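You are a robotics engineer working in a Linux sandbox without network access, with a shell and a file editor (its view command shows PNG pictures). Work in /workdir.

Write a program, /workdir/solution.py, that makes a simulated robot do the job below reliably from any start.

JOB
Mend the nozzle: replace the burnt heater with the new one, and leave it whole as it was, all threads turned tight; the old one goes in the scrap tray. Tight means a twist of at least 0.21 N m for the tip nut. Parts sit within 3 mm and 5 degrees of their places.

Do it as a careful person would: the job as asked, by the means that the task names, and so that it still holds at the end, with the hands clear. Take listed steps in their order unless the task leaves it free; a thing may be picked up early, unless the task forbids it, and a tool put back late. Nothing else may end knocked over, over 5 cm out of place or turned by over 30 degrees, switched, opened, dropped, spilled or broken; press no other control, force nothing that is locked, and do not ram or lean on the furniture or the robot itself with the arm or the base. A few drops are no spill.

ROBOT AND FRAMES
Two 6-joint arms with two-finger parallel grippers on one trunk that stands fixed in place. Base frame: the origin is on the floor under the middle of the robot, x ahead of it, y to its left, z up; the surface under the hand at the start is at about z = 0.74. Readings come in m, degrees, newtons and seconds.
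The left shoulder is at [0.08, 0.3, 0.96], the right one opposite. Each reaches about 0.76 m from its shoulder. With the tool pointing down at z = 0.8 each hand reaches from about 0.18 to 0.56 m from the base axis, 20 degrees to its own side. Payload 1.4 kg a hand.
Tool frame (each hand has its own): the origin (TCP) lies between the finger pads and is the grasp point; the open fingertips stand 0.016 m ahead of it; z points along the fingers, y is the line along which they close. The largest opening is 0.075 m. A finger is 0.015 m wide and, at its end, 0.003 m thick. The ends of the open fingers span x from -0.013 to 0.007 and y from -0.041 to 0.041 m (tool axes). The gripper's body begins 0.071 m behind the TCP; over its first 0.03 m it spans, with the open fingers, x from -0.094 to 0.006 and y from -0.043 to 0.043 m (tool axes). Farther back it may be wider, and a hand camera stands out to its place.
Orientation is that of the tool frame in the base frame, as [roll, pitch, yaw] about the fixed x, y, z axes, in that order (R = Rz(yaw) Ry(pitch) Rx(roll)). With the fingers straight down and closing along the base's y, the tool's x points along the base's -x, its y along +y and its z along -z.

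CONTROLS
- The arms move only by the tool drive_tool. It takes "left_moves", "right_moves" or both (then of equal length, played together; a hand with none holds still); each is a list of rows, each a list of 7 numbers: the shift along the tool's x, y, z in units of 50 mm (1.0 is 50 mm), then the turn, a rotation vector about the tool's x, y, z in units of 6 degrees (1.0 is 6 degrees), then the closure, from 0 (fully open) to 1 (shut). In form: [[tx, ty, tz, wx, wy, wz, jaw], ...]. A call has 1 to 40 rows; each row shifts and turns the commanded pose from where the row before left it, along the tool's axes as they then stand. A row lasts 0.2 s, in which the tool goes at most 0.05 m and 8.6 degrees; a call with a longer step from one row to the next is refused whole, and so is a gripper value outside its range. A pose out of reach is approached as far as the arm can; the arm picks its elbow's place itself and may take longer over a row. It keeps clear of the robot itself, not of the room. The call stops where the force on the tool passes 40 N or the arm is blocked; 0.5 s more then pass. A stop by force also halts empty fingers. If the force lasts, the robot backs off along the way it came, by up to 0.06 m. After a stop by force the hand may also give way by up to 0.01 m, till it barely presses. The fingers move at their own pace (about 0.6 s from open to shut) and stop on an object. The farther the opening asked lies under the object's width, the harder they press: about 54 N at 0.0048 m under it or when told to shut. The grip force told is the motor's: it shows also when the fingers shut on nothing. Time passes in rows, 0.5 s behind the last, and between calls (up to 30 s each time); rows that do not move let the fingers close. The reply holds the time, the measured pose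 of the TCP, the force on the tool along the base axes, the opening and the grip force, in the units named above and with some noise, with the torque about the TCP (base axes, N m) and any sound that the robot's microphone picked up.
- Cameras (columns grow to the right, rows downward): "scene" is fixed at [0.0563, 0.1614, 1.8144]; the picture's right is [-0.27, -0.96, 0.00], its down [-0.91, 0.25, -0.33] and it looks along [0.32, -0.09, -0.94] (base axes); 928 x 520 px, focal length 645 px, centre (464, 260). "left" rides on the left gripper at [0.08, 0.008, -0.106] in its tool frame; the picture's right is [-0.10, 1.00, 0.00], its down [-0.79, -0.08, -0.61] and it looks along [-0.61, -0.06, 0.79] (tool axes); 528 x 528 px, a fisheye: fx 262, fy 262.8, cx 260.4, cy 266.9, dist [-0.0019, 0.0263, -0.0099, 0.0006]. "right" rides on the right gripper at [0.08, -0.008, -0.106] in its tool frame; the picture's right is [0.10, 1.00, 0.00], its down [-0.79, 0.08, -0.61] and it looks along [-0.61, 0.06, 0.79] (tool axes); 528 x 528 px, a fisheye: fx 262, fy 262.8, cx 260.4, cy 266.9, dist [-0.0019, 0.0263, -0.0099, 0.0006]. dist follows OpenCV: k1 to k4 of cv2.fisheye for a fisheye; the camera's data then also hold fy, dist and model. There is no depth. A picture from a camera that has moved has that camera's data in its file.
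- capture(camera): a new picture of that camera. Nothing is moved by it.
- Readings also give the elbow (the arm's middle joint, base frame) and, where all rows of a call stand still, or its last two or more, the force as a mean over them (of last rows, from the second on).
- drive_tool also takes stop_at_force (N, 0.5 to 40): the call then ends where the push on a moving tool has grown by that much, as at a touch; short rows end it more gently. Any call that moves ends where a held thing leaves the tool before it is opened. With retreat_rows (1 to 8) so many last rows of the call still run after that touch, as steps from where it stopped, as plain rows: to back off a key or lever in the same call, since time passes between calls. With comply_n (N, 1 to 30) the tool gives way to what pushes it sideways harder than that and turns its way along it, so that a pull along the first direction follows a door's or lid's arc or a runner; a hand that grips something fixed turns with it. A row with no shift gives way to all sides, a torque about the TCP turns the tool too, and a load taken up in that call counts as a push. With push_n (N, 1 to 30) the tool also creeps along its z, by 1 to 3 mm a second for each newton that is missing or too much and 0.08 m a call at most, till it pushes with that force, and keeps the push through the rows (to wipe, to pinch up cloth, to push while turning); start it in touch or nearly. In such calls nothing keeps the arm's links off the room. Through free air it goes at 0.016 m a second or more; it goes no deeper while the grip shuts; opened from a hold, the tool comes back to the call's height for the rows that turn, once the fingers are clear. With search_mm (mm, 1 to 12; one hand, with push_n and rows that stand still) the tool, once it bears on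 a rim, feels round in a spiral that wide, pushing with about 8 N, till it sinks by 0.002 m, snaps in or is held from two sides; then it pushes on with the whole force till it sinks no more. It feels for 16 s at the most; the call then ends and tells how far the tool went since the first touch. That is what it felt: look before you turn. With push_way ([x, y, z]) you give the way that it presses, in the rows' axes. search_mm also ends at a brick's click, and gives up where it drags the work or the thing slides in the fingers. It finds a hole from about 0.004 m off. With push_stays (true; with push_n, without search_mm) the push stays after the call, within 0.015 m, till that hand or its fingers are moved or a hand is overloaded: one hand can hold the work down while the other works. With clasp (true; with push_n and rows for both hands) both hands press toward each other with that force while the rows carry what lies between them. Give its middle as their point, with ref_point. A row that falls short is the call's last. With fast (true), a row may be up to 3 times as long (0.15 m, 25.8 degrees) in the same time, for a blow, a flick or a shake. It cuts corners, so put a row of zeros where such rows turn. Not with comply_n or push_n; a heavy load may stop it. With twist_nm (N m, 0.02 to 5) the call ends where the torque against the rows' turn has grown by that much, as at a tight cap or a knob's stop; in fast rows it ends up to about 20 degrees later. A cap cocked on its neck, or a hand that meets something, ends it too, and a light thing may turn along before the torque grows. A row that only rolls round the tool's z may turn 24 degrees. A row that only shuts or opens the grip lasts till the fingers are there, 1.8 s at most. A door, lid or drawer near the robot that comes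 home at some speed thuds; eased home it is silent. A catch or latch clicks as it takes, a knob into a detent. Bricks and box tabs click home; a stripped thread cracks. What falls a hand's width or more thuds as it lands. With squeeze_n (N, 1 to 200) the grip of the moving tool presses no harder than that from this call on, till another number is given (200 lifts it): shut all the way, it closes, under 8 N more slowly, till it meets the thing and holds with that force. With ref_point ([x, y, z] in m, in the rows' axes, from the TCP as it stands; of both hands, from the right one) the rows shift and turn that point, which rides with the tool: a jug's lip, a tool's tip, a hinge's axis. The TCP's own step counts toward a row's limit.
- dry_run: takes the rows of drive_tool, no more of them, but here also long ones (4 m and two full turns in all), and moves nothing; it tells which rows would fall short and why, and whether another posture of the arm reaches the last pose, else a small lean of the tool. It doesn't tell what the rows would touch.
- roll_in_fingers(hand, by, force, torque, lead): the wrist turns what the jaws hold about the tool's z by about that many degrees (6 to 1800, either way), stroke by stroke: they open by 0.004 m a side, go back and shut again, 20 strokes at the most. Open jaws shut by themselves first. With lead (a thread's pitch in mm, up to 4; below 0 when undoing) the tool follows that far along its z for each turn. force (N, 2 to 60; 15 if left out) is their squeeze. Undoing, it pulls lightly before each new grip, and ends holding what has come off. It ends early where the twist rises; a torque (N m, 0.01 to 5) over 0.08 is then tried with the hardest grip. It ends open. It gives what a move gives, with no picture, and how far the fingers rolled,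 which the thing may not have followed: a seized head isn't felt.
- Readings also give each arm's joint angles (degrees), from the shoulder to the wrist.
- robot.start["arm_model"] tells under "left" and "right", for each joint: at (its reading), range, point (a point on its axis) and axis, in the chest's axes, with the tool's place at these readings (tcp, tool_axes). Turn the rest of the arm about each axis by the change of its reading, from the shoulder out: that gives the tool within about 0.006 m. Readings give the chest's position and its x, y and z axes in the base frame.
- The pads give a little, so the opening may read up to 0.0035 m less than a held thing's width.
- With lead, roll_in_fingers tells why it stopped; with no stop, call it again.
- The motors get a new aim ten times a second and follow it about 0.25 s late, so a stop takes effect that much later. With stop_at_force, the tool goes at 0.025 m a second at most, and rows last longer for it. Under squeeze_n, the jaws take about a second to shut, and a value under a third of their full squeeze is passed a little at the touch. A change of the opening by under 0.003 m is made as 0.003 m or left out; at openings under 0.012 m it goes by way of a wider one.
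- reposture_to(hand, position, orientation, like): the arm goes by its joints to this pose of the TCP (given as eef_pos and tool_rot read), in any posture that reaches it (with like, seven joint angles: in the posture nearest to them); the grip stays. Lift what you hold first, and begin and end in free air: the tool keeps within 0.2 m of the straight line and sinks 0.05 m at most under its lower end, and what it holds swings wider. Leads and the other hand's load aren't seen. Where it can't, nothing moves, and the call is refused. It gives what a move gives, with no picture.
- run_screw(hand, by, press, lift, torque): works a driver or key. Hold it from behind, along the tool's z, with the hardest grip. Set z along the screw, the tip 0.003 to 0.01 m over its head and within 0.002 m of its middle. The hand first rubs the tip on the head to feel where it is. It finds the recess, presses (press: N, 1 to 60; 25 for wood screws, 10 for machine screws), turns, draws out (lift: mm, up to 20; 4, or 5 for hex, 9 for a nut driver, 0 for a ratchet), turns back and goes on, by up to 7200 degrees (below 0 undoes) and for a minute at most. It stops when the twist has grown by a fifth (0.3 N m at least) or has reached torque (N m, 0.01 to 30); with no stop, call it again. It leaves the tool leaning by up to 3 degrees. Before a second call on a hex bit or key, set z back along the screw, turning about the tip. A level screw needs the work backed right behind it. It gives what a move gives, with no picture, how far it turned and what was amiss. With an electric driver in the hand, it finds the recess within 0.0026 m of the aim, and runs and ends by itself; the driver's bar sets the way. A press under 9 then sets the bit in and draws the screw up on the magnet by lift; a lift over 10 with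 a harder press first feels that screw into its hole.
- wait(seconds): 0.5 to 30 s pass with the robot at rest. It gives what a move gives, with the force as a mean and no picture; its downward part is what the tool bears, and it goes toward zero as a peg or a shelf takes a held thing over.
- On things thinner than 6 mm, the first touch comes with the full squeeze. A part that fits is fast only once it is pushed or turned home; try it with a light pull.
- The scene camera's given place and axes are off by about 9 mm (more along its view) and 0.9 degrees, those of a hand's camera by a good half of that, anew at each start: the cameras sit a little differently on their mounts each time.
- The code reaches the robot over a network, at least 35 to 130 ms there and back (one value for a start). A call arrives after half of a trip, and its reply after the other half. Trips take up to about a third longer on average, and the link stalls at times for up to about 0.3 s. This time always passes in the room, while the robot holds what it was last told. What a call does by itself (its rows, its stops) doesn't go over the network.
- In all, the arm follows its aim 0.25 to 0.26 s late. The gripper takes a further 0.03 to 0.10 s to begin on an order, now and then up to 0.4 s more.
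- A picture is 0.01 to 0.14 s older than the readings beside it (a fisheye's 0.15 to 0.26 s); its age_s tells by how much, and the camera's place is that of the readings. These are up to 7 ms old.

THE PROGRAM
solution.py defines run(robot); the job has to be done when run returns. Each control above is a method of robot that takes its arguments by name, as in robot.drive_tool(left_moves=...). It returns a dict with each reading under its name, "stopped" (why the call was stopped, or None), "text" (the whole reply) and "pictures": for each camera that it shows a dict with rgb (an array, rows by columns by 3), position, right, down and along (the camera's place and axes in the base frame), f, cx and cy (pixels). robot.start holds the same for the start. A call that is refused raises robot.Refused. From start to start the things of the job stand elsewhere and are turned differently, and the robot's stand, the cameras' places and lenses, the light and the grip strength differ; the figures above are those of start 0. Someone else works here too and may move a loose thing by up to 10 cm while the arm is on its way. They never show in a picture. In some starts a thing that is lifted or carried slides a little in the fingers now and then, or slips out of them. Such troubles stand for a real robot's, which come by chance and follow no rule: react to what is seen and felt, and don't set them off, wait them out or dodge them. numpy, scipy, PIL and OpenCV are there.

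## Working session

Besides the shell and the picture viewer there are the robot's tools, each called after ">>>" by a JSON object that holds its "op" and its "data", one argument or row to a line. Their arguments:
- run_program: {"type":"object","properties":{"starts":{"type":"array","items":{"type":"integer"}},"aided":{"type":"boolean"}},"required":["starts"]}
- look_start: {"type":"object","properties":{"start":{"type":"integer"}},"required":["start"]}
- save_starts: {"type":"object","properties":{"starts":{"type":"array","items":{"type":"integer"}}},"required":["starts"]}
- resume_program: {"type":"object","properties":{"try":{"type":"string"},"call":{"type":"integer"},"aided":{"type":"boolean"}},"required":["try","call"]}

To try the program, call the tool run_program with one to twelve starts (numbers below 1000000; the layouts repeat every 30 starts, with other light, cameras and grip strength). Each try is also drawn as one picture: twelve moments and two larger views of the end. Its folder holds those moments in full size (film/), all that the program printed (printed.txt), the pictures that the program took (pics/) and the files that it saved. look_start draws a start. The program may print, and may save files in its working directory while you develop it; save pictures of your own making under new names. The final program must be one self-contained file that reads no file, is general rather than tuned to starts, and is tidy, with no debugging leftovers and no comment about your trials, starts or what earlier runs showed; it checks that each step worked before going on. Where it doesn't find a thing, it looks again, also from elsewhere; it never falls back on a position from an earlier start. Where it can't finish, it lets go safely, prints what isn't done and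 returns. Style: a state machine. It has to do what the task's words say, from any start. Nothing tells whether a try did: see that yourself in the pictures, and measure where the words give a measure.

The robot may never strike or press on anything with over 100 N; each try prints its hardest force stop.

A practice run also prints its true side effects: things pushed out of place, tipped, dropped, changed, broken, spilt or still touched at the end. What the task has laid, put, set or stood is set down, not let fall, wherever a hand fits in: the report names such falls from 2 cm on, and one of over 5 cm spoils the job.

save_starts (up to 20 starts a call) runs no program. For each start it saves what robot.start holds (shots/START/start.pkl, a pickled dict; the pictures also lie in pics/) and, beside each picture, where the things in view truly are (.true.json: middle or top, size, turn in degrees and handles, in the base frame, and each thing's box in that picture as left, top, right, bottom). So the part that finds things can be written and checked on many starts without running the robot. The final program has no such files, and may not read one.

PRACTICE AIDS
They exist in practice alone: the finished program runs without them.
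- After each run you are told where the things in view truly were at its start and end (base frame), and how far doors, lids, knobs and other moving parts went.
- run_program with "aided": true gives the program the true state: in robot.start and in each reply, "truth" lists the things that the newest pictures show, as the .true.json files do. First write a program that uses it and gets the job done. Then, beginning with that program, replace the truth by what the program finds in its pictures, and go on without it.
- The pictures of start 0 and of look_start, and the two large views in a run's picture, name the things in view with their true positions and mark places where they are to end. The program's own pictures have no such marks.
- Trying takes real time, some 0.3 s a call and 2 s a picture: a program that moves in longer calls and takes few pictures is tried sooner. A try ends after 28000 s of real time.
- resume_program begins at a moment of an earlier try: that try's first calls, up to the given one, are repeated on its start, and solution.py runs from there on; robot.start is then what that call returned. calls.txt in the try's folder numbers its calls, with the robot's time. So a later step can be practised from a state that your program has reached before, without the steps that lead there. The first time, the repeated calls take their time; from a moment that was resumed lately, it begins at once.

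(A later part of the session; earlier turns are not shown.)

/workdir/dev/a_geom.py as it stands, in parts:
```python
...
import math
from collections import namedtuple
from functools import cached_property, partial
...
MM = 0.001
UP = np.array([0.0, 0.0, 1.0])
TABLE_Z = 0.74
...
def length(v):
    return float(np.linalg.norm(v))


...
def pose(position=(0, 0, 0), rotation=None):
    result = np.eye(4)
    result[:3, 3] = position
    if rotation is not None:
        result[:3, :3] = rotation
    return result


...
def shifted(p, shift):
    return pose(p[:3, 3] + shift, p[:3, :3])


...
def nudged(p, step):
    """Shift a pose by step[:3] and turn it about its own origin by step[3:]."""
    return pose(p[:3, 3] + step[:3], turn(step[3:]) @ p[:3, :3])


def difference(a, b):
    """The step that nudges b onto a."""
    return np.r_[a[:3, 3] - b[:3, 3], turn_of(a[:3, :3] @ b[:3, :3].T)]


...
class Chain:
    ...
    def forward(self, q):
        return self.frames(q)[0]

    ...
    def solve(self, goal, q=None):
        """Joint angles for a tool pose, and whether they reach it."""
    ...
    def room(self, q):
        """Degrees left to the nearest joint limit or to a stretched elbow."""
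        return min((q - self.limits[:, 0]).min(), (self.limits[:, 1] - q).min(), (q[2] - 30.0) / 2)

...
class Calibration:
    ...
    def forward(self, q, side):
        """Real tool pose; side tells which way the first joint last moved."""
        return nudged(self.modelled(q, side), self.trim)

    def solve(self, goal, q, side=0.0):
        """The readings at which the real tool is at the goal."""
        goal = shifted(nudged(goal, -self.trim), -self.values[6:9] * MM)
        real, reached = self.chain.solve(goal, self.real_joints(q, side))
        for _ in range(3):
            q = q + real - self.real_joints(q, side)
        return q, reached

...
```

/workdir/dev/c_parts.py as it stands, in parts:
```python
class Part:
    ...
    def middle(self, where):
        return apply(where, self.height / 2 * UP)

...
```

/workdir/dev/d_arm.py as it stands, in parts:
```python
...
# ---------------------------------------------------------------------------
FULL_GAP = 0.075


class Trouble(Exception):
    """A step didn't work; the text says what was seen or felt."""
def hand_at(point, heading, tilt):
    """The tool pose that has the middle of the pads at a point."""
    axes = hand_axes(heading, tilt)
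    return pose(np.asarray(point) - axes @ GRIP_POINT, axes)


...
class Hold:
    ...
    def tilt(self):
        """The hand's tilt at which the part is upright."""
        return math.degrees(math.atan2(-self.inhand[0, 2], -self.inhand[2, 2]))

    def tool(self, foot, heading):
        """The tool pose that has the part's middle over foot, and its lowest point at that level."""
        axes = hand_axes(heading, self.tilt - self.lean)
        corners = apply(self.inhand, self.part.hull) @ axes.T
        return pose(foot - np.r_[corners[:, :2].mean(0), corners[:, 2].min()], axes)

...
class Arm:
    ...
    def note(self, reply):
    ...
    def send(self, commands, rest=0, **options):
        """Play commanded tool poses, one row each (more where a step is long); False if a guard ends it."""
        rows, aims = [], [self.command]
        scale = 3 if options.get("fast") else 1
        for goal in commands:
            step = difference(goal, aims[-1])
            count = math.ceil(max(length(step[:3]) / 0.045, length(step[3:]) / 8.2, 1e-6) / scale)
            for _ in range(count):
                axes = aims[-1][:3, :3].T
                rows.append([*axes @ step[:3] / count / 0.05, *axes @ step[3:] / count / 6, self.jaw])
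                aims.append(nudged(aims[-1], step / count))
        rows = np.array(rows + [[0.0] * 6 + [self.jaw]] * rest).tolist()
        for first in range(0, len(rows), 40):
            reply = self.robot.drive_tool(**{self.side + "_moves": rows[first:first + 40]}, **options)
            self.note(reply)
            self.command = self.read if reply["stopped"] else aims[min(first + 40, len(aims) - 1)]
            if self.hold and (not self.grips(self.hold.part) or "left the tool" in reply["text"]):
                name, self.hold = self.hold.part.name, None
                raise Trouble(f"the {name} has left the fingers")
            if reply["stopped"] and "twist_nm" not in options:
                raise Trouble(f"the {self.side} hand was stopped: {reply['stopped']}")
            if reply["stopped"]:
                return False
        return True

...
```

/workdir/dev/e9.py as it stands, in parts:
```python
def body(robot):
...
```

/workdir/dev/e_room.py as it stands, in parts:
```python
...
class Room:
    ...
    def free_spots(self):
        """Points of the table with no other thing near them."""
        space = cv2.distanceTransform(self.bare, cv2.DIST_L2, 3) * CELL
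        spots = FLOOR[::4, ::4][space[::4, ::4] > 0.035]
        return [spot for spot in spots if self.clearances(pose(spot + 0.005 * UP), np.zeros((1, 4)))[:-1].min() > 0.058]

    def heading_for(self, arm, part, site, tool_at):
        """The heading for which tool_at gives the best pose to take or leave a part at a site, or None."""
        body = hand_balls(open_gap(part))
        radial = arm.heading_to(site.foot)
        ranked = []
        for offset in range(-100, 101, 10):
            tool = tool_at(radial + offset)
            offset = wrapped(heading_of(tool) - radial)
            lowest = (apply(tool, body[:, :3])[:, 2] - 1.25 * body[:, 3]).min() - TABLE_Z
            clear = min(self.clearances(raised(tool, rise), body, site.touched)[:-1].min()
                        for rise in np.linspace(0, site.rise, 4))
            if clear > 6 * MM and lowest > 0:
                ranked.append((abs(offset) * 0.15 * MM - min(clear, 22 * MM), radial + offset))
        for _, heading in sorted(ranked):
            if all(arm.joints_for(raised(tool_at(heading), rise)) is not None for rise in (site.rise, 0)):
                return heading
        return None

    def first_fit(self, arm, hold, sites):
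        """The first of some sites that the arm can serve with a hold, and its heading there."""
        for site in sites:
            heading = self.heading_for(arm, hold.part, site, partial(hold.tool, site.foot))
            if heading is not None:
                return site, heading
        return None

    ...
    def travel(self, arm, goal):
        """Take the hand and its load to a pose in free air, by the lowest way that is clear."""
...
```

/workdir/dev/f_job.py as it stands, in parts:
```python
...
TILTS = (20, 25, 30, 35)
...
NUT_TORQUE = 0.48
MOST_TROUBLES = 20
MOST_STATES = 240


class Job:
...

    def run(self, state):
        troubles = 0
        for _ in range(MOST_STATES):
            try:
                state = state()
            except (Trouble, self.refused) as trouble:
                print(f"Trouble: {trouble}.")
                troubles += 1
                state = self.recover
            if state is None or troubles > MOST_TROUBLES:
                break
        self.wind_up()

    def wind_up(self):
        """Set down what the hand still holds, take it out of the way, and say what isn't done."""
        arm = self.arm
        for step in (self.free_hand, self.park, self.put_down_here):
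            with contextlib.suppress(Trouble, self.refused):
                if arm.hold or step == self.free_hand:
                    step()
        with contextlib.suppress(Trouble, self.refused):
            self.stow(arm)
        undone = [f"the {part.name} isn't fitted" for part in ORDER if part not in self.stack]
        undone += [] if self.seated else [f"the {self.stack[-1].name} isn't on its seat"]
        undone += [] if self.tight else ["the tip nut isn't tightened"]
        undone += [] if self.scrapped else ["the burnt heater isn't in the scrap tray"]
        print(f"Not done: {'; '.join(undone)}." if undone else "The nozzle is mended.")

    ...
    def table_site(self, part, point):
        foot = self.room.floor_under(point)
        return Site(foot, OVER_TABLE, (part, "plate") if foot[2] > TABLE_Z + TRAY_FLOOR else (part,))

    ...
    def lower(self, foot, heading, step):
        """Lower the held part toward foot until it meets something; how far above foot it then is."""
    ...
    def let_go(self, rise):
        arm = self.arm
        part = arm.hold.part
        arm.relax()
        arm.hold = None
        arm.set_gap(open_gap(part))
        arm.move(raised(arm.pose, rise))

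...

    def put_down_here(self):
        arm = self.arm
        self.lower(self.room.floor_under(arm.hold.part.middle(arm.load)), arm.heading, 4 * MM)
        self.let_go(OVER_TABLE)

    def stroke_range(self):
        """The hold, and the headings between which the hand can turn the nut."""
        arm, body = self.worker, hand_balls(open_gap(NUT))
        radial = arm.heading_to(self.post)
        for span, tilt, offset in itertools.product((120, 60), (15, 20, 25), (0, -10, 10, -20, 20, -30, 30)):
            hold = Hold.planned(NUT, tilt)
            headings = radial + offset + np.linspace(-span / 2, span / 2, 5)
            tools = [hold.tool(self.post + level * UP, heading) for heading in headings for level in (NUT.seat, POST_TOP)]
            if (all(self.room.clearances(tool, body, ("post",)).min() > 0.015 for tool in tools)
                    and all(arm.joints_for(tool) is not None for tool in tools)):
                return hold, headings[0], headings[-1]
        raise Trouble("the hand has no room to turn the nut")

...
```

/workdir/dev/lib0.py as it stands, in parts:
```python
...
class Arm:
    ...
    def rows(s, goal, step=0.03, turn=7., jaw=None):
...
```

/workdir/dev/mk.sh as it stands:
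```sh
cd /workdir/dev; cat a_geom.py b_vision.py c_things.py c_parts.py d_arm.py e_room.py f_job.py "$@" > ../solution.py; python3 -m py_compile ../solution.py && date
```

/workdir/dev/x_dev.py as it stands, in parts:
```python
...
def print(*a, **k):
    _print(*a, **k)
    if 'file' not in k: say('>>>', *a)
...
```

```bash
cd /workdir/dev; cat b_vision.py c_things.py c_parts.py
```

```text
# ---------------------------------------------------------------------------
# Pictures, and fitting the outlines of known shapes to them
# ---------------------------------------------------------------------------
# What falls off from inside a shape to outside it; ANY is any change of colour.
GREEN = np.array([-0.3, 1.0, -0.7])
DARK = np.array([-0.3, -0.6, -0.1])
RED = np.array([0.7, -0.8, -0.7])
COPPER = np.array([0.8, -0.1, -0.9])
ANY = np.zeros(3)

CELL = 4 * MM
FLOOR = np.stack(np.meshgrid(np.arange(0.16, 0.92, CELL), np.arange(-0.56, 0.62, CELL), [TABLE_Z]), -1)[:, :, 0]


class Picture:
    """A hand camera's picture; pose is the camera's place in the room."""

    def __init__(self, data):
        self.data = data
        self.rgb = np.asarray(data["rgb"], np.float32)
        axes = np.array([data["right"], data["down"], data["along"]], float).T
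        self.pose = pose(data["position"], Rotation.from_matrix(axes).as_matrix())
        self.focal = np.array([data["f"], data.get("fy", data["f"])], float)
        self.centre = np.array([data["cx"], data["cy"]], float)
        self.dist = np.array(data["dist"], float)
        self.size = np.array(self.rgb.shape[1::-1])
        self.covers = []

    def project(self, points):
        """Pixels of points that are given in the camera's frame."""
        radius = np.hypot(points[..., 0], points[..., 1]) + 1e-12
        theta = np.arctan2(radius, points[..., 2])
        k, t2 = self.dist, theta * theta
        theta = theta * (1 + t2 * (k[0] + t2 * (k[1] + t2 * (k[2] + t2 * k[3]))))
        pixels = points[..., :2] * (theta / radius)[..., None] * self.focal + self.centre
        return np.where(points[..., 2:] > 0, pixels, -1000.0)

    def pixels(self, points):
        """Pixels of points that are given in the room."""
        return self.project(apply(inverse(self.pose), points))

    def shows(self, pixels, margin=5):
        inside = (pixels > margin).all(-1) & (pixels < self.size - 1 - margin).all(-1)
        return inside & (np.linalg.norm(pixels - self.size / 2, axis=-1) < 0.525 * self.size[0] - margin)

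    def covered(self, solids):
        """The same picture, with more solids hiding the room."""
        other = Picture(self.data)
        other.pose, other.covers = self.pose, self.covers + [(points, None) for points in solids]
        return other

    @cached_property
    def open_view(self):
        """1 where the picture shows the room, 0 where the hand or its load is."""
        view = self.shows(np.stack(np.meshgrid(*map(np.arange, self.size)), -1)).astype(np.float32)
        for points, _ in self.covers:
            corners = silhouette(points)[0]
            ways = np.roll(corners, -1, 0) - corners
            line = corners[:, None] + np.linspace(0, 1, 8)[:, None] * ways[:, None]
            cv2.fillPoly(view, [np.round(self.project(line.reshape(-1, 3))).astype(np.int32)], 0)
        return cv2.erode(view, np.ones((7, 7), np.uint8))

    @cached_property
    def tones(self):
        """Lightness, warmth and greenness, each as a logarithm against the table's colour."""
        pixels = self.pixels(FLOOR[20:-20:3, 15:100:3])
        colours = sample(self.rgb, pixels)[sample(self.open_view, pixels) > 0.5]
        table = np.median(colours if len(colours) > 50 else self.rgb.reshape(-1, 3), 0)
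        ratio = np.log((cv2.GaussianBlur(self.rgb, (0, 0), 0.8) + 8) / (table + 8))
        red, green, blue = ratio.transpose(2, 0, 1)
        return np.dstack([(red + green + blue) / 3, red - blue, green - (red + blue) / 2])

    @cached_property
    def grain(self):
        """The direction of edges as (cos, sin) of twice their normal's angle, short where faint."""
        smooth = cv2.GaussianBlur(np.log(self.rgb + 25), (0, 0), 0.9)
        dx, dy = cv2.Sobel(smooth, cv2.CV_32F, 1, 0), cv2.Sobel(smooth, cv2.CV_32F, 0, 1)
        tensor = np.dstack([(dx * dx).sum(2), (dy * dy).sum(2), (dx * dy).sum(2)])
        xx, yy, xy = cv2.GaussianBlur(tensor, (0, 0), 1.0).transpose(2, 0, 1)
        return np.dstack([xx - yy, 2 * xy]) * (self.open_view / (xx + yy + 0.04))[..., None]

    def edges(self, pixels, normals, colours, reach):
        """Along each outward normal, the place where that colour falls off most."""
        steps = np.arange(-reach - 1.5, reach + 1.51, 0.5)
        line = pixels[:, None] + steps[None, :, None] * normals[:, None]
        along = np.stack([-normals[:, 1], normals[:, 0]], 1)[:, None]
        profile = sum(sample(self.rgb, line + aside * along) for aside in (-0.8, 0, 0.8)) / 3
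        change = profile[:, :-4] - profile[:, 4:]
        fall = np.where(colours.any(1)[:, None], np.einsum("nsc,nc->ns", change, colours),
                        np.linalg.norm(change, axis=2) * 0.7)
        best = np.argmax(fall[:, 1:-1], 1) + 1
        before, peak, after = (fall[np.arange(len(best)), best + k] for k in (-1, 0, 1))
        offset = steps[best + 2] + 0.25 * (before - after) / np.minimum(before - 2 * peak + after, -1e-6)
        found = (peak >= before) & (peak >= after) & (peak > 6)
        return pixels + np.where(found, offset, 0)[:, None] * normals, found


def sample(image, pixels):
    """Values of an image at a two-dimensional array of pixels."""
    pixels = np.asarray(pixels, np.float32)
    return cv2.remap(np.asarray(image, np.float32), pixels[..., 0], pixels[..., 1], cv2.INTER_LINEAR)


def circle(radius, z, corners=36, centre=(0, 0)):
    angles = np.arange(corners) * 2 * math.pi / corners
    return np.stack([centre[0] + radius * np.cos(angles), centre[1] + radius * np.sin(angles),
                     np.full(corners, float(z))], 1) * MM


def lathe(*profile, **shape):
    """Corner points of a convex solid from (radius, height) pairs in mm."""
    return np.vstack([circle(radius, z, **shape) for radius, z in profile])


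def block(half_x, half_y, low, high):
    return np.array([[x, y, z] for z in (low, high) for x in (-half_x, half_x) for y in (-half_y, half_y)]) * MM


def placed_solids(where, solids):
    return [(apply(where, points), colour) for points, colour in solids]


def silhouette(points):
    """Outline of a convex solid seen from the origin, and its edges' inward normals."""
    ahead = unit(points.mean(0))
    across = unit(np.cross(ahead, [0.31, 0.9, 0.1]))
    local = points @ np.array([across, np.cross(ahead, across), ahead]).T
    flat = (1000 * local[:, :2] / np.maximum(local[:, 2:], 1e-4)).astype(np.float32)
    outline = points[cv2.convexHull(flat, returnPoints=False)[:, 0]]
    normals = unit(np.cross(outline, np.roll(outline, -1, 0)))
    return outline, normals * np.sign(normals @ ahead)[:, None]


def outline_marks(picture, solids, spacing=2.5):
    """Visible points on the outlines of solids: points, pixel normals, colours.

    A solid is (corner points in the camera's frame, colour). Later solids hide
    earlier ones; one without a colour only hides.
    """
    outlines = [silhouette(points) for points, _ in solids]
    marks = [(np.zeros((0, 3)), np.zeros((0, 2)), np.zeros((0, 3)))]
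    for k, (corners, colour) in enumerate(solids):
        if colour is None or corners[:, 2].min() <= 0:
            continue
        first, inward = outlines[k]
        second = np.roll(first, -1, 0)
        lengths = np.linalg.norm(picture.project(first) - picture.project(second), axis=1) + 1e-9
        ends = np.r_[0, np.cumsum(lengths)]
        places = np.arange(spacing / 2, min(ends[-1], 3000), spacing)
        edge = np.searchsorted(ends, places) - 1
        way = second[edge] - first[edge]
        points = first[edge] + ((places - ends[edge]) / lengths[edge])[:, None] * way
        pixels = picture.project(points)
        along = unit(picture.project(points + 1e-3 * way) - pixels)
        normals = np.stack([along[:, 1], -along[:, 0]], 1)
        normals *= -np.sign(((picture.project(points + 1e-4 * inward[edge]) - pixels) * normals).sum(1))[:, None]
        seen = picture.shows(pixels)
        for _, cover in outlines[k + 1:]:
            seen &= (unit(points) @ cover.T).min(1) < -2.5 / picture.focal[0]
        marks.append((points[seen], normals[seen], np.tile(colour, (seen.sum(), 1))))
    return [np.vstack(column) for column in zip(*marks)]


def fit_outline(picture, marks_at, placing, spread, reaches):
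    """Fit the values from which placing makes a pose in the camera's frame.

    Returns the values, the number of marks that lie on an edge, and their share.
    """
    spread = np.asarray(spread, float)
    values = np.zeros(len(spread))
    hits, total = 0, 1
    for reach in reaches:
        placed = placing(values * spread)
        points, normals, colours = marks_at(placed)
        if len(points) < 8:
            return values * spread, 0, 0.0
        pixels, found = picture.edges(picture.project(points), normals, colours, reach)
        own = apply(inverse(placed), points)[found]
        pixels, normals, total = pixels[found], normals[found], len(points)
        soft = max(0.35, reach / 6)

        def misses(v):
            return ((picture.project(apply(placing(v * spread), own)) - pixels) * normals).sum(1)

        for _ in range(5):
            miss = misses(values)
            jac = np.stack([(misses(values + 1e-3 * e) - miss) / 1e-3 for e in np.eye(len(values))], 1)
            weight = 1 / (soft ** 2 + miss ** 2) / 4
            normal = jac.T @ (jac * weight[:, None]) + np.eye(len(values))
            values = values - np.linalg.solve(normal, jac.T @ (weight * miss) + values)
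        hits = int((np.abs(misses(values)) < 0.8).sum())
    return values * spread, hits, hits / total


# One finger's outline as the hand camera sees it (mm, tool frame, y from the pad's face).
FINGER_OUTLINE = np.array([[-48.14, 1.93, -35.72], [-6.39, -0.11, 12.8], [6.23, 0.22, 15.16],
                           [7.43, 2.59, 14.4], [7.61, 7.4, -13.24], [7.53, 23.43, -51.61]]) * MM
FINGER_TIP = np.vstack([FINGER_OUTLINE[1:5], np.array([[7.5, 0, -13], [-29, 1, -13], [-29, 7, -13]]) * MM])
FINGER_ROOT = np.vstack([FINGER_OUTLINE[[0, 4, 5]], np.array([[7.5, 0, -13], [-29, 1, -13], [7.5, 2, -70],
                                                              [7.5, 26, -70], [-75, 2, -70], [-75, 26, -70]]) * MM])
PALM = block(52, 60, -85, -58) + [-42 * MM, 0, 0]
GRIP_POINT = np.array([0.0, 0.0, 7 * MM])


def on_finger(points, side, gap):
    return points * [1, side, 1] + [0, side * gap / 2, 0]


def hand_solids(gap):
    """The hand in the tool's frame, as solids that hide things."""
    fingers = [on_finger(piece, side, gap) for side in (1, -1) for piece in (FINGER_TIP, FINGER_ROOT)]
    return [(points, None) for points in fingers + [PALM]]


def fit_mount(picture, mount, gap):
    """Where the camera really sits on the hand, from the open fingers' outlines."""
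    def marks_at(tool):
        points, normals = [], []
        for side in (1, -1):
            corners = apply(tool, on_finger(FINGER_OUTLINE, side, gap))
            for edge, (count, begin, end) in enumerate([(34, 0.15, 1), (7, 0, 1), (3, 0, 1), (14, 0, 1), (28, 0, 0.9)]):
                way = corners[edge + 1] - corners[edge]
                line = corners[edge] + np.outer(begin + (end - begin) * (np.arange(count) + 0.5) / count, way)
                along = unit(picture.project(line + 1e-3 * way) - picture.project(line))
                points.append(line)
                normals.append(side * np.stack([along[:, 1], -along[:, 0]], 1))
        points = np.vstack(points)
        return points, np.vstack(normals), np.tile([-0.2, -0.4, -0.4], (len(points), 1))

    def placing(step):
        return inverse(mount @ nudged(np.eye(4), step))

    spread = [3 * MM, 3 * MM, 6 * MM, 0.32, 0.32, 0.32]
    step, _, share = fit_outline(picture, marks_at, placing, spread, (24, 16, 10, 6, 3, 2, 2))
    return inverse(placing(step)), share


# ---------------------------------------------------------------------------
# The things of the job, and how they are found
# ---------------------------------------------------------------------------
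# The fixture, in a frame on the post's axis at the table's level.
FIXTURE = ([(block(44.8, 75, 0, 9.9), GREEN)]
           + [(lathe((6.3, 10), (6.3, 16), corners=6, centre=(x, y)), DARK) for x in (-28, 28) for y in (-58.15, 58.15)]
           + [(block(35.7, 35.7, 10, 30.2), DARK), (lathe((24, 30), (24, 50)), None)])
FIXTURE_HULLS = {"plate": block(45, 75, 0, 16), "block": np.vstack([block(36, 36, 0, 31), circle(25, 51, 8)]),
                 "post": lathe((19, 50), (19, 131), (10, 151), corners=12)}
STACK = [(lathe((18.5, 50), (18.5, 118), (12, 150)), None)]
BARE_TIP = [(lathe((18.5, 50), (18.5, 131)), None), (lathe((6, 131), (6, 140), (0.4, 151)), COPPER)]
PLATE_TOP = 10 * MM
POST_TOP = 151 * MM

PEDESTAL = block(180, 600, -100, 150) + TABLE_Z * UP
TRAY = block(65, 50, 0, 28)
TRAY_WALLS = {"front wall": block(65, 2, 0, 28) - [0, 48 * MM, 0], "back wall": block(65, 2, 0, 28) + [0, 48 * MM, 0],
              "left wall": block(2, 50, 0, 28) - [63 * MM, 0, 0], "right wall": block(2, 50, 0, 28) + [63 * MM, 0, 0]}
TRAY_FLOOR = 4 * MM
LEAFLET = np.vstack([block(97, 210, 0, 1), block(1, 210, 264, 265)])


def on_floor(picture, mask, height=0.0):
    """A picture's mask as it falls on the table's grid."""
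    return sample(mask * picture.open_view, picture.pixels(FLOOR + height * UP))


def find_pattern(cells, radius, weights, yaws):
    """The pose at which weights(x, y) best match marked cells of the table, and a score up to 1."""
    count = math.ceil(radius / CELL)
    reach = np.arange(-count, count + 1) * CELL
    around = np.stack(np.meshgrid(reach, reach), -1)
    best = (None, 0.0)
    for yaw in yaws:
        pattern = np.float32(weights(*(around @ turn([0, 0, yaw])[:2, :2]).transpose(2, 0, 1)))
        score = cv2.filter2D(np.float32(cells), -1, pattern / (pattern > 0).sum(), borderType=cv2.BORDER_CONSTANT)
        cell = np.unravel_index(score.argmax(), score.shape)
        if score[cell] > best[1]:
            best = (pose(FLOOR[cell], turn([0, 0, yaw])), float(score[cell]))
    return best


def find_slab(cells, half_x, half_y, hollow=0.0):
    def weights(x, y):
        beyond = np.maximum(abs(x) - half_x, abs(y) - half_y)
        return ((beyond < 0) & (np.maximum(abs(x), abs(y)) >= hollow)) * 1.0 - ((beyond > 0) & (beyond < 0.02))

    return find_pattern(cells, math.hypot(half_x, half_y) + 0.025, weights, range(-90, 90, 4))


def find_plate(picture):
    _, warmth, green = picture.tones.transpose(2, 0, 1)
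    return find_slab(on_floor(picture, (green > 0.25) & (warmth < 0.5), 0.01), 0.045, 0.075, hollow=0.036)


def find_tray(picture):
    """The tray's pose from its colour and its outline, and a score up to 1."""
    _, warmth, green = picture.tones.transpose(2, 0, 1)
    red = (green < -0.15) & (warmth > 0.6)
    guess, score = find_slab(on_floor(picture, red) * on_floor(picture, red, 0.028), 0.065, 0.05)
    if score < 0.3:
        return None, 0.0

    def placing(step):
        return inverse(picture.pose) @ nudged(guess, step)

    def marks_at(where):
        return outline_marks(picture, [(apply(where, TRAY), RED)] + picture.covers)

    step, hits, share = fit_outline(picture, marks_at, placing, [0.01, 0.01, 0.002, 0, 0, 5], (8, 5, 3, 3))
    return nudged(guess, step), min(score, share, hits / 100)


def bare_table(picture):
    """The cells that a picture shows, and those of them that are bare table."""
    light, warmth, green = picture.tones.transpose(2, 0, 1)
    plain = (light > -0.6) & (light < 0.42) & (np.abs(warmth) < 0.14) & (np.abs(green) < 0.08)
    plain &= np.linalg.norm(picture.grain, axis=2) < 0.4
    return on_floor(picture, 1.0) > 0.9, on_floor(picture, plain) > 0.5


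def find_leaflet(pictures):
    """The leaflet's foot, from the straight edge where the table gives way to paper."""
    def weights(x, y):
        depth = x + 0.089
        return np.sign(depth) * np.where(abs(y) < 0.21, 1, -1 * (depth > 0)) * (abs(depth) < 0.04) * (abs(y) < 0.24)

    paper = np.any([on_floor(picture, picture.tones[..., 0] > 0.35) > 0.5 for picture in pictures], 0)
    paper = cv2.morphologyEx(np.uint8(paper), cv2.MORPH_OPEN, np.ones((2, 2), np.uint8))
    paper = cv2.morphologyEx(paper, cv2.MORPH_CLOSE, np.ones((9, 9), np.uint8))
    bare = np.any([bare_table(picture)[1] for picture in pictures], 0)
    return find_pattern(paper * ~bare, 0.28, weights, range(-44, 45, 2))


def fit_hand(picture, hand, mount, fixture, solids, reaches):
    """The hand's real pose from the fixture's outline, and on how many marks that rests."""
    def placing(step):
        return inverse(nudged(hand, step) @ mount) @ fixture

    def marks_at(where):
        return outline_marks(picture, placed_solids(where, FIXTURE + solids) + picture.covers)

    step, hits, share = fit_outline(picture, marks_at, placing, [10 * MM] * 3 + [3] * 3, reaches)
    return nudged(hand, step), hits if share > 0.62 else 0


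class Part:
    """A part with a bore. Its frame lies on its axis, at its lower end (sizes in mm).

    seat is its level on the post, entry the level below which it fits closely.
    tone is its lightness, warmth and greenness against the table's, with their leeway.
    """

    def __init__(self, name, profile, bores, seat, entry, grip, tone, leeway, corners=36):
        self.name, self.corners = name, corners
        self.hull = lathe(*profile, corners=corners)
        self.bores = [circle(bores[0], 0), circle(bores[1], profile[-1][1])]
        self.radius = max(radius for radius, _ in profile) * MM
        self.width = 2 * self.radius * math.cos(math.pi / corners)
        self.height, self.seat, self.entry, self.grip = profile[-1][1] * MM, seat * MM, entry * MM, grip * MM
        self.reversible = bores[0] == bores[1]
        self.tone, self.leeway = np.array(tone), np.array(leeway)

    def solids(self, where):
        """Its body, and the bore of the end that faces the camera."""
        level = inverse(where)[2, 3]
        bore = self.bores[:1] if level < 0 else self.bores[1:] if level > self.height else []
        return [(apply(where, points), ANY) for points in [self.hull] + bore]

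    def middle(self, where):
        return apply(where, self.height / 2 * UP)

    def likeness(self, picture):
        return np.exp(-0.5 * (((picture.tones - self.tone) / self.leeway) ** 2).sum(2))

    def rests(self, fallen):
        """The ways it can rest on the table with its middle over the origin."""
        spins = (0, 15, 30, 45) if self.corners == 6 else (0,)
        turns = [(turn([0, 0, spin]), self.height / 2) for spin in spins]
        if fallen:
            turns += [] if self.reversible else [(turn([180, 0, 0]), self.height / 2)]
            turns += [(turn([0, 0, yaw]) @ turn([0, 90, 0]) @ turn([0, 0, 30]), self.width / 2)
                      for yaw in range(0, 180 if self.reversible else 360, 15)]
        return [pose(level * UP - axes[:, 2] * self.height / 2, axes) for axes, level in turns]


def stands(where):
    return where[2, 2] > 0.7


def barrel(radius, height, chamfer):
    return [(radius - chamfer, 0), (radius, chamfer), (radius, height - chamfer), (radius - chamfer, height)]


CAP = Part("tip cap", [(10.3, 0), (11, 0.7), (11, 8.6), (9.3, 17)], (6.2, 6.1), 132, 149, 13,
           (-0.5, 2.0, 0.2), (0.6, 0.5, 0.2))
NUT = Part("tip nut", barrel(16.7, 13, 0.4), (9.4, 9.4), 118, 132, 12.5, (-1.2, 0.15, 0), (0.5, 0.2, 0.12), corners=6)
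RING = Part("insulating ring", barrel(18.5, 10, 0.3), (11.3, 11.3), 108, 131, 12.5, (0.6, 0.25, 0), (0.35, 0.2, 0.12))
TUBE = Part("shield tube", barrel(18.45, 50, 0.4), (16, 11.4), 58, 105, 35, (-0.2, 0.05, 0), (0.9, 0.25, 0.15))
OLD_HEATER = Part("burnt heater", barrel(15, 55, 0.8), (11.3, 11.3), 50, 131, 41, (-1.3, 0.5, 0), (0.5, 0.25, 0.12))
NEW_HEATER = Part("new heater", barrel(15, 55, 0.8), (11.3, 11.3), 50, 131, 41, (-0.7, 1.0, 0.2), (0.7, 0.35, 0.13))


def fit_part(picture, part, where, spread, reaches, axes=np.eye(3), covers=None):
    """Refine a part's pose; spread is how far it may be off along and about the given axes."""
    centre = pose(part.middle(where), axes)
    own = inverse(centre) @ where
    view = inverse(picture.pose) @ centre
    covers = picture.covers if covers is None else covers

    def placing(step):
        return view @ nudged(np.eye(4), step) @ own

    def marks_at(placed):
        return outline_marks(picture, part.solids(placed) + covers, spacing=2.0)

    step, hits, share = fit_outline(picture, marks_at, placing, spread, reaches)
    return picture.pose @ placing(step), share if hits > 20 else 0.0


def match_part(picture, part, likeness, where, shifts):
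    """How well outline and colour of a part match the picture, for each shift of a pose."""
    view = inverse(picture.pose)
    solids = part.solids(view @ where)
    points, normals, _ = outline_marks(picture, solids)
    if len(points) < 20:
        return np.zeros(len(shifts))
    every = max(1, len(points) // 50)
    points, (across, down) = points[::every], normals[::every].T
    body = silhouette(solids[0][0])[0]
    body = 0.75 * body[::max(1, len(body) // 10)] + 0.25 * part.middle(view @ where)
    shifts = (shifts @ view[:3, :3].T)[:, None]
    grain = sample(picture.grain, picture.project(points + shifts))
    outline = (grain[..., 0] * (across ** 2 - down ** 2) + grain[..., 1] * 2 * across * down).mean(1)
    return outline * (0.3 + 0.7 * np.sqrt(sample(likeness, picture.project(body + shifts)).mean(1)))


def search_part(picture, part, around, radius, fallen, room):
    """Poses in which the part may rest near a point, with their scores, the best first."""
    likeness = part.likeness(picture)
    tile = np.arange(-0.024, 0.025, 0.002)
    tile = np.stack(np.meshgrid(tile, tile, [0]), -1).reshape(-1, 3)
    count = math.ceil(radius / 0.05 - 0.5)
    found = []
    for step in itertools.product(range(-count, count + 1), repeat=2):
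        centre = np.r_[around[:2] + 0.05 * np.array(step), TABLE_Z]
        shifts = room.floor_under(centre + tile) - centre
        pixels = picture.pixels(centre + shifts + part.height / 2 * UP)[None]
        promise = sample(likeness, pixels) * sample(picture.open_view, pixels)
        if 0.05 * length(step) > radius + 0.025 or promise.max() < 0.3:
            continue
        for rest in part.rests(fallen):
            scores = match_part(picture, part, likeness, shifted(rest, centre), shifts)
            where = shifted(rest, centre + shifts[scores.argmax()])
            if scores.max() > 0.15 and not room.hides(part, part.middle(where), picture.pose[:3, 3]):
                found.append((scores.max(), where))
    found.sort(key=lambda item: -item[0])
    refined = []
    for _, where in found[:12 if fallen else 5]:
        spin = 8 if part.corners == 6 or where[2, 2] ** 2 < 0.5 else 0
        where, share = fit_part(picture, part, where, [4 * MM, 4 * MM, 2.5 * MM, 0.8, 0.8, spin], (4, 3, 2, 2))
        refined.append((share * match_part(picture, part, likeness, where, np.zeros((1, 3)))[0], where))
    return sorted(refined, key=lambda item: -item[0])


def find_on_post(picture, part, post, levels):
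    """The part's pose on the post at one of some levels, and the share of its outline that shows there."""
    likeness, shifts = part.likeness(picture), np.outer(levels, UP)
    rests = [shifted(rest, post) for rest in part.rests(False)]
    scores = np.array([match_part(picture, part, likeness, rest, shifts) for rest in rests])
    rest, level = np.unravel_index(scores.argmax(), scores.shape)
    spread = [0.6 * MM, 0.6 * MM, 2 * MM, 1.5, 1.5, 8 if part.corners == 6 else 0]
    return fit_part(picture, part, shifted(rests[rest], shifts[level]), spread, (3, 2, 2))


def find_in_hand(picture, part, where, tool):
    """The pose of a held part that may have slid or swivelled between the pads, and the share that shows."""
    def refined(guess, slack):
        spread = [slack * MM, 0.4 * MM, slack * MM, 0.6, 2 * slack, 0.6]
        return fit_part(picture, part, guess, spread, (4, 3, 2, 2), tool[:3, :3], covers=[])

    best = refined(where, 1.2)
    if best[1] > 0.8:
        return best
    fits, likeness = [(best[1] + 0.08, best)], part.likeness(picture)
    slides = np.array([[x, 0, z] for x in range(-12, 13) for z in np.arange(-12, 22, 1.5)]) * MM @ tool[:3, :3].T
    for swivel in range(-40, 41, 8):
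        turned = tool @ pose(GRIP_POINT, turn([0, swivel, 0])) @ pose(-GRIP_POINT) @ inverse(tool) @ where
        fit = refined(shifted(turned, slides[match_part(picture, part, likeness, turned, slides).argmax()]), 2.5)
        fits.append((fit[1] - abs(swivel) / 500, fit))
    return max(fits, key=lambda item: item[0])[1]
```

```bash
cd /workdir/dev; cat x_t.py; cat lib.py; cat ../runs/021_start3/printed.txt | head -60; ls ../runs/021_start3; head -30 ../runs/021_start3/calls.txt
```

```text
def run(robot):
    np.set_printoptions(precision=2, suppress=True, linewidth=200)
    a = Arm(robot, "left")
    home = hand_at([0.40, 0.25, 0.93], 0, 15)
    def probe(tag):
        out = []
        for s in (1, -1):
            q = a.chain.solve(home, a.q)[0]
            a.send([a.chain.forward(q + s * 4), a.chain.forward(q + s * 2), home], 3); out.append(a.q.copy())
        print(tag, 'q off', (out[0] + out[1]) / 2 - q, 'pose off', difference(a.chain.forward((out[0] + out[1]) / 2), home) * [1e3, 1e3, 1e3, 1, 1, 1])
    probe('start'); probe('again')
    a.send([shifted(home, [0.0002 * k, 0, 0]) for k in range(1, 41)] + [home]); probe('small shifts')
    a.send([nudged(home, np.r_[0, 0, 0, 0, 0, 0.025 * k]) for k in range(1, 81)] + [home]); probe('small turns')
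    a.send([nudged(home, np.r_[0.01, 0, 0, 0, 0, 8]), home] * 10); probe('shift+turn')
    a.send([nudged(home, np.r_[0.01, 0, 0, 0, 0, 20]), home] * 10, fast=True); probe('fast shift+turn')
    for k in range(6):
        a.send([nudged(home, np.r_[0, 0, 0, 0, 0, h]) for h in np.arange(-20, -61, -20)], 1, fast=True)
        a.send([nudged(home, np.r_[0, 0, 0, 0, 0, h]) for h in np.arange(-52.5, 61, 7.5)], 1)
        a.send([nudged(home, np.r_[0, 0, 0, 0, 0, h]) for h in np.arange(40, -1, -20)], 1, fast=True)
    probe('strokes')
    for k in range(8):
        a.set_gap(0.0, squeeze_n=40); a.set_gap(0.05)
    probe('jaws')
    for k in range(8):
        a.send([shifted(home, [0.01, 0, 0])], 1); a.relax(); a.send([home], 1)
    probe('relax')
    rot = Rotation.from_matrix(home[:3, :3]).as_euler('xyz', degrees=True)
    t = robot.wait(seconds=0.5)['clock']
    r = robot.reposture_to(hand='left', position=home[:3, 3].tolist(), orientation=rot.tolist()); a.note(r); print('took', r['clock'] - t, r['text'][-120:])
    probe('reposture')
import sys, pickle, glob
exec(open('/workdir/dev/a_geom.py').read()); exec(open('/workdir/dev/b_vision.py').read()); exec(open('/workdir/dev/c_things.py').read()); exec(open('/workdir/dev/c_parts.py').read())
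np.set_printoptions(precision=4, suppress=True, linewidth=200)
def load(run): return pickle.load(open(glob.glob(f'/workdir/runs/{run}')[0] + '/log.pkl', 'rb'))
def cam_of(e): return e['tool'] @ e['mount']
def overlay(e, curves, box, z=4, cam=None, gamma=.75):
    pic = Picture(e['pic']); cam = cam_of(e) if cam is None else cam
    im = (255 * (pic.rgb[box[1]:box[3], box[0]:box[2]] / 255) ** gamma).astype(np.uint8)
    im = cv2.resize(im, None, fx=z, fy=z, interpolation=cv2.INTER_CUBIC)
    for pts in curves:
        px = (pic.project(apply(inverse(cam), pts)) - box[:2] + .5) * z - .5
        for p in px: cv2.circle(im, (int(round(p[0])), int(round(p[1]))), 1, (255, 0, 255), -1)
    return im
def tile(ims, cols, out='/workdir/pics/a.png'):
    h = max(i.shape[0] for i in ims); w = max(i.shape[1] for i in ims)
    W = np.zeros((h * ((len(ims) + cols - 1) // cols), w * min(cols, len(ims)), 3), np.uint8)
    for k, im in enumerate(ims): W[k // cols * h:k // cols * h + im.shape[0], k % cols * w:k % cols * w + im.shape[1]] = im
    cv2.imwrite(out, W[..., ::-1])
def side_rect(e, n, z0, z1, half=25, s=8):
    pic = Picture(e['pic']); cam = cam_of(e)
    v = unit((n - cam[:3, 3]) * [1, 1, 0]); a = np.cross(v, UP)
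    xs = np.arange(-half, half, 1 / s); zs = np.arange(z1, z0, -1 / s)
    P = n + (xs[None, :, None] * a + zs[:, None, None] * UP) * MM
    im = sample(pic.rgb, pic.project(apply(inverse(cam), P.reshape(-1, 3))).reshape(len(zs), len(xs), 2))
    im = (255 * (im / 255) ** .75).astype(np.uint8)
    for z in range(z0, z1, 10):
        y = int((z1 - z) * s); cv2.line(im, (0, y), (30, y), (255, 255, 0), 1); cv2.putText(im, str(z), (0, y - 2), 0, .45, (255, 255, 0), 1)
    for x in range(-20, 21, 5):
        for y in range(0, im.shape[0], 20): im[y:y + 3, int((x + half) * s)] = (255, 0, 255)
    return im
def top_rect(e, c, half=24, s=8, cam=None):
    pic = Picture(e['pic']); cam = cam_of(e) if cam is None else cam
    xs = np.arange(-half, half, 1 / s)
    P = np.asarray(c) + (xs[None, :, None] * np.array([1., 0, 0]) - xs[:, None, None] * np.array([0, 1., 0])) * MM
    im = sample(pic.rgb, pic.project(apply(inverse(cam), P.reshape(-1, 3))).reshape(len(xs), len(xs), 2))
    im = (255 * (im / 255) ** .6).astype(np.uint8)
    for x in range(-20, 21, 5):
        for y in range(-20, 21, 5): cv2.circle(im, (int((x + half) * s), int((y + half) * s)), 1, (255, 0, 255), -1)
    return im
import json
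def layout(i):
    T={}
    for c in ('scene','left','right'):
        d=json.load(open(f'/workdir/shots/{i}/pics/000_{c}.true.json'))
        d=d if isinstance(d,list) else d.get('things',d)
        for t in d: T[t['name']]=t
    return T
def start_of(i): return pickle.load(open(f'/workdir/shots/{i}/start.pkl','rb'))
def pic_of(e):
    p = Picture(e['pic']); p.pose = cam_of(e); p.covers = placed_solids(inverse(e['mount']), hand_solids(e['gap'])); return p
def draw(pic, solids, where, box=(0,0,528,528), z=1):
    pts,_,_ = outline_marks(pic, placed_solids(inverse(pic.pose)@where, solids) + pic.covers)
    im = cv2.resize((255*(pic.rgb[box[1]:box[3], box[0]:box[2]]/255)**.75).astype(np.uint8), None, fx=z, fy=z, interpolation=cv2.INTER_CUBIC)
    for p in (pic.project(pts) - box[:2] + .5)*z - .5: cv2.circle(im, (int(round(p[0])), int(round(p[1]))), 0 if z < 3 else 1, (255,0,255), -1)
    return im
def draw_part(pic, part, where, z=4, half=50):
    pts,_,_ = outline_marks(pic, part.solids(inverse(pic.pose)@where) + pic.covers, 3)
    c = np.clip(pic.pixels(part.middle(where)).round().astype(int), half, 527-half); box=(c[0]-half,c[1]-half,c[0]+half,c[1]+half)
    im = cv2.resize((255*(pic.rgb[box[1]:box[3], box[0]:box[2]]/255)**.7).astype(np.uint8), None, fx=z, fy=z, interpolation=cv2.INTER_CUBIC)
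    for p in (pic.project(pts) - box[:2] + .5)*z - .5: cv2.circle(im, (int(round(p[0])), int(round(p[1]))), 1, (255,0,255), -1)
    return im
def part_by(name): return {p.name:p for p in (CAP,NUT,RING,TUBE,OLD_HEATER,NEW_HEATER)}[name]
def to_world(e, t):
    N=e['N']; tn=[v['centre'] for k,v in e['truth'].items() if k in('shield tube','tip cap')][0]
    R=turn([0,0,wrapped(bearing(N[:3,0]),180)])
    return R@(np.array(t)-[tn[0],tn[1],.74])+N[:3,3]
def tone_at(pic, part, where):
    view=inverse(pic.pose); body=silhouette(apply(view@where,part.hull))[0]; body=.75*body+.25*part.middle(view@where)
    t=sample(pic.tones,pic.project(body)[None])[0]; return np.median(t,0).round(2), t.std(0).round(2)
def true_place(L, e, name):
    t = e['truth'].get(name)
    if not t or 'centre' not in t: return None
    e0 = next(x for x in L if 'shield tube' in x['truth'] or 'tip cap' in x['truth'])
    return to_world(dict(N=e['N'], truth=e0['truth']), t['centre'])
def crop_at(e, p3, half=45, z=4):
    p = pic_of(e); c = np.clip(p.pixels(p3).round().astype(int), half, 527-half)
    return cv2.resize((255*(p.rgb[c[1]-half:c[1]+half,c[0]-half:c[0]+half]/255)**.7).astype(np.uint8),None,fx=z,fy=z,interpolation=cv2.INTER_CUBIC)
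start q off [-0.16  0.17 -0.05 -0.1   0.14 -0.21] pose off [ 0.79  1.43 -0.71  0.19  0.   -0.  ]
again q off [-0.03  0.27 -0.15  0.12 -0.07  0.08] pose off [ 0.08 -0.12 -0.87 -0.06  0.25  0.08]
small shifts q off [ 0.08  0.57 -0.23 -0.1  -0.08  0.08] pose off [ 1.18 -0.93 -2.12 -0.06  0.25 -0.02]
small turns q off [ 0.53 -0.06  0.6  -0.49  0.37  0.32] pose off [-1.18 -2.17 -2.35  0.28  0.   -0.13]
shift+turn q off [ 0.01  0.75 -0.35 -0.11  0.2  -0.17] pose off [ 1.93  0.36 -2.53  0.28  0.25 -0.13]
fast shift+turn q off [ 0.23  0.48  0.05 -0.39  0.27 -0.01] pose off [ 1.08 -0.77 -2.81  0.28  0.1  -0.18]
strokes q off [-0.01  0.38 -0.02 -0.5   0.01 -0.74] pose off [ 2.07  0.38 -1.84  0.18 -0.15 -0.7 ]
jaws q off [-0.09  0.37  0.13 -0.66 -0.11 -0.82] pose off [ 2.01  0.57 -2.46  0.08 -0.14 -0.73]
relax q off [-0.05  0.09  0.3  -0.48 -0.01 -0.78] pose off [ 0.58  0.81 -1.72  0.18 -0.1  -0.7 ]
took 0.799999999999983  -0.2989, 1.1962]
chest position: [0.0001, -0.0, 0.9598]
chest axes: [[1.0, 0.0, 0.0], [0.0, 1.0, 0.0], [0.0, 0.0, 1.0]]
reposture q off [ 0.    0.19 -0.17  0.12 -0.05  0.1 ] pose off [ 0.21 -0.26 -0.35 -0.05  0.15  0.08]
calls.txt
film
film.png
pics
printed.txt
solution.py
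1 2.0 s drive_tool
2 4.0 s drive_tool
3 6.0 s drive_tool
4 7.9 s drive_tool
5 16.5 s drive_tool
6 17.3 s drive_tool
7 19.3 s drive_tool
8 21.2 s drive_tool
9 29.8 s drive_tool
10 38.4 s drive_tool
11 39.2 s drive_tool
12 41.1 s drive_tool
13 43.1 s drive_tool
14 47.7 s drive_tool
15 49.7 s drive_tool
16 51.7 s drive_tool
17 56.3 s drive_tool
18 58.3 s drive_tool
19 60.2 s drive_tool
20 61.6 s drive_tool
21 65.6 s drive_tool
22 67.0 s drive_tool
23 68.3 s drive_tool
24 72.3 s drive_tool
25 73.7 s drive_tool
26 75.1 s drive_tool
27 79.0 s drive_tool
28 80.4 s drive_tool
29 81.8 s drive_tool
30 85.8 s drive_tool
```

```bash
cd /workdir/dev; python3 - <<'E'
s=open('d_arm.py').read()
old='''            for _ in range(count):
                axes = aims[-1][:3, :3].T
                rows.append([*axes @ step[:3] / count / 0.05, *axes @ step[3:] / count / 6, self.jaw])
                aims.append(nudged(aims[-1], step / count))
'''
new='''            for _ in range(count):
                row = np.round((step.reshape(2, 3) @ aims[-1][:3, :3]).ravel() / count / ROW_UNITS, DIGITS[0])
                rows.append([*row, self.jaw])
                aims.append(aims[-1] @ nudged(np.eye(4), row * ROW_UNITS))
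'''
assert old in s
s=s.replace(old,new).replace("FULL_GAP = 0.075\n","FULL_GAP = 0.075\nROW_UNITS = np.repeat([0.05, 6.0], 3)\nDIGITS = [9]\n")
open('d_arm.py','w').write(s)
E
cat > x_t.py <<'E'
def run(robot):
    np.set_printoptions(precision=2, suppress=True, linewidth=200)
    a = Arm(robot, "left")
    home = hand_at([0.40, 0.25, 0.93], 0, 15)
    def probe(tag):
        out = []
        for s in (1, -1):
            q = a.chain.solve(home, a.q)[0]
            a.send([a.chain.forward(q + s * 4), a.chain.forward(q + s * 2), home], 3); out.append(a.q.copy())
        print(tag, 'pose off', difference(a.chain.forward((out[0] + out[1]) / 2), home) * [1e3, 1e3, 1e3, 1, 1, 1])
    def sync():
        rot = Rotation.from_matrix(home[:3, :3]).as_euler('xyz', degrees=True)
        a.note(robot.reposture_to(hand='left', position=home[:3, 3].tolist(), orientation=rot.tolist())); a.command = home
    def about(h): return nudged(home, np.r_[0.004 * math.sin(h / 40), 0.003 * math.cos(h / 30) - 0.003, 0, 0, 0, h])
    for d in (9, 3, 2):
        DIGITS[0] = d
        sync()
        for k in range(12):
            a.send([about(h) for h in np.arange(-20, -61, -20)], 1, fast=True)
            a.send([about(h) for h in np.arange(-52.5, 61, 7.5)], 1)
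            a.send([about(h) for h in np.arange(40, -1, -20)], 1, fast=True)
        probe(f'{d} strokes')
        sync()
        for k in range(3):
            a.send([shifted(home, [0.0002 * k, 0, 0]) for k in range(1, 41)] + [home])
        probe(f'{d} small shifts')
        sync()
        for k in range(40):
            a.send([shifted(home, [0.002 * (k % 2), 0, 0])], 1)
        probe(f'{d} many calls')
E
sh mk.sh x_t.py
```

```text
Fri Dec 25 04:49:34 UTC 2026
```

>>> {"op": "run_program", "data": {
  "starts": [3],
  "aided": true
}}

```text
start 3: the program ran to its end; ended at 487 s after 273 calls; force stops 0; side effects: none; picture: runs/022_start3/film.png
truly, at the start (base frame, m): new heater middle [0.646, -0.066, 0.768], turned 50.0 degrees; shield tube middle [0.48, 0.1, 0.823], turned -90.0 degrees; insulating ring middle [0.48, 0.1, 0.853], turned -90.0 degrees; tip nut middle [0.48, 0.1, 0.865], turned -90.0 degrees; tip cap middle [0.48, 0.1, 0.881], turned -90.0 degrees; burnt heater middle [0.48, 0.1, 0.817], turned -90.0 degrees; scrap top [0.5, -0.18, 0.744], turned -90.0 degrees; scrap tray middle [0.5, -0.18, 0.754], turned -90.0 degrees; leaflet middle [0.675, 0.215, 0.873], turned -93.0 degrees; core middle [0.249, 0.08, 0.764], turned -78.0 degrees
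truly, at the end (base frame, m): new heater middle [0.646, -0.066, 0.768], turned 50.0 degrees; shield tube middle [0.48, 0.1, 0.823], turned -90.0 degrees; insulating ring middle [0.48, 0.1, 0.853], turned -90.0 degrees; tip nut middle [0.48, 0.1, 0.865], turned -90.0 degrees; tip cap middle [0.48, 0.1, 0.881], turned -90.0 degrees; burnt heater middle [0.48, 0.1, 0.817], turned -90.0 degrees; scrap top [0.5, -0.18, 0.744], turned -90.0 degrees; scrap tray middle [0.5, -0.18, 0.754], turned -90.0 degrees; core middle [0.249, 0.08, 0.764], turned -78.0 degrees; leaflet middle [0.675, 0.215, 0.873], turned -93.0 degrees
9 strokes pose off [ 2.07  3.36 -3.33 -0.2   0.16 -1.  ]
9 small shifts pose off [ 2.09  0.13 -4.32 -0.01  0.05  0.05]
9 many calls pose off [ 0.14 -0.94 -1.38  0.04  0.11  0.06]
3 strokes pose off [ 2.51 -2.91  0.87 -0.2  -0.1  -0.05]
3 small shifts pose off [ 0.    0.12 -6.59  0.04  0.41  0.11]
3 many calls pose off [-0.92 -0.46 -0.34 -0.05  0.2   0.08]
2 strokes pose off [ 0.32 -0.85 -0.78  0.08  0.11  0.12]
2 small shifts pose off [-0.01 -0.43 -0.27 -0.06  0.3   0.08]
2 many calls pose off [ 0.08  0.33 -1.31 -0.06  0.25  0.03]
```

```bash
cd /workdir/dev; python3 - <<'E'
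s=open('d_arm.py').read()
old=s[s.index("            step = difference(goal, aims[-1])\n            count"):s.index("        rows = np.array(rows + ")]
new='''            step = difference(goal, aims[-1])
            count = math.ceil(max(length(step[:3]) / 0.045, length(step[3:]) / 8.2, 1e-6) / scale)
            for left in range(count, 0, -1):
                step = difference(goal, aims[-1]).reshape(2, 3) @ aims[-1][:3, :3] / left
                row = np.round(step.ravel() / ROW_UNITS, 2)
                rows.append([*row, self.jaw])
                aims.append(aims[-1] @ nudged(np.eye(4), row * ROW_UNITS))
'''
s=s.replace(old,new).replace("ROW_UNITS = np.repeat([0.05, 6.0], 3)\nDIGITS = [9]\n","ROW_UNITS = np.repeat([0.05, 6.0], 3)  # rows are taken to a hundredth of these\n")
open('d_arm.py','w').write(s)
s=open('e_room.py').read()
s=s.replace("[:, 2] - 1.25 * body[:, 3]).min() - TABLE_Z","[:, 2] - 1.5 * body[:, 3]).min() - TABLE_Z").replace("clear > 6 * MM and lowest > 0:","clear > 6 * MM and lowest > -8 * MM:")
open('e_room.py','w').write(s)
s=open('f_job.py').read()
old=s[s.index("    def run(self, state):"):s.index("    def wind_up(self):")]
new='''    def run(self, state):
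        troubles = Counter()
        for _ in range(MOST_STATES):
            try:
                state = state()
            except (Trouble, self.refused) as trouble:
                print(f"Trouble: {trouble}.")
                troubles[str(trouble)] += 1
                state = self.recover
            if state is None or troubles.total() > MOST_TROUBLES or max(troubles.values(), default=0) > MOST_REPEATS:
                break
        self.wind_up()

'''
s=s.replace(old,new).replace("MOST_TROUBLES = 20\n","MOST_TROUBLES = 20\nMOST_REPEATS = 5\n")
old=s[s.index("    def put_down_here(self):"):s.index("    def stroke_range(self):")]
new='''    def put_down_anyhow(self):
        """Lay the held part on the nearest bare spot, with the hand at its usual tilt."""
        arm, hold = self.arm, self.arm.hold
        hold.lean = hold.tilt - TILTS[0]
        spots = sorted(self.room.free_spots(), key=lambda spot: length(spot - arm.pose[:3, 3]))
        plan = self.room.first_fit(arm, hold, [self.table_site(hold.part, spot) for spot in spots[:200]])
        site, heading = plan or (self.table_site(hold.part, hold.part.middle(arm.load)), arm.heading)
        self.room.travel(arm, hold.tool(site.foot + site.rise * UP, heading))
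        self.lower(site.foot, heading, 3 * MM)
        self.let_go(site.rise)

'''
s=s.replace(old,new).replace("self.put_down_here","self.put_down_anyhow")
open('f_job.py','w').write(s)
s=open('a_geom.py').read()
s=s.replace("from collections import namedtuple","from collections import Counter, namedtuple")
open('a_geom.py','w').write(s)
E
sh mk.sh x_dev.py
```

```text
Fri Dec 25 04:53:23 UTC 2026
```

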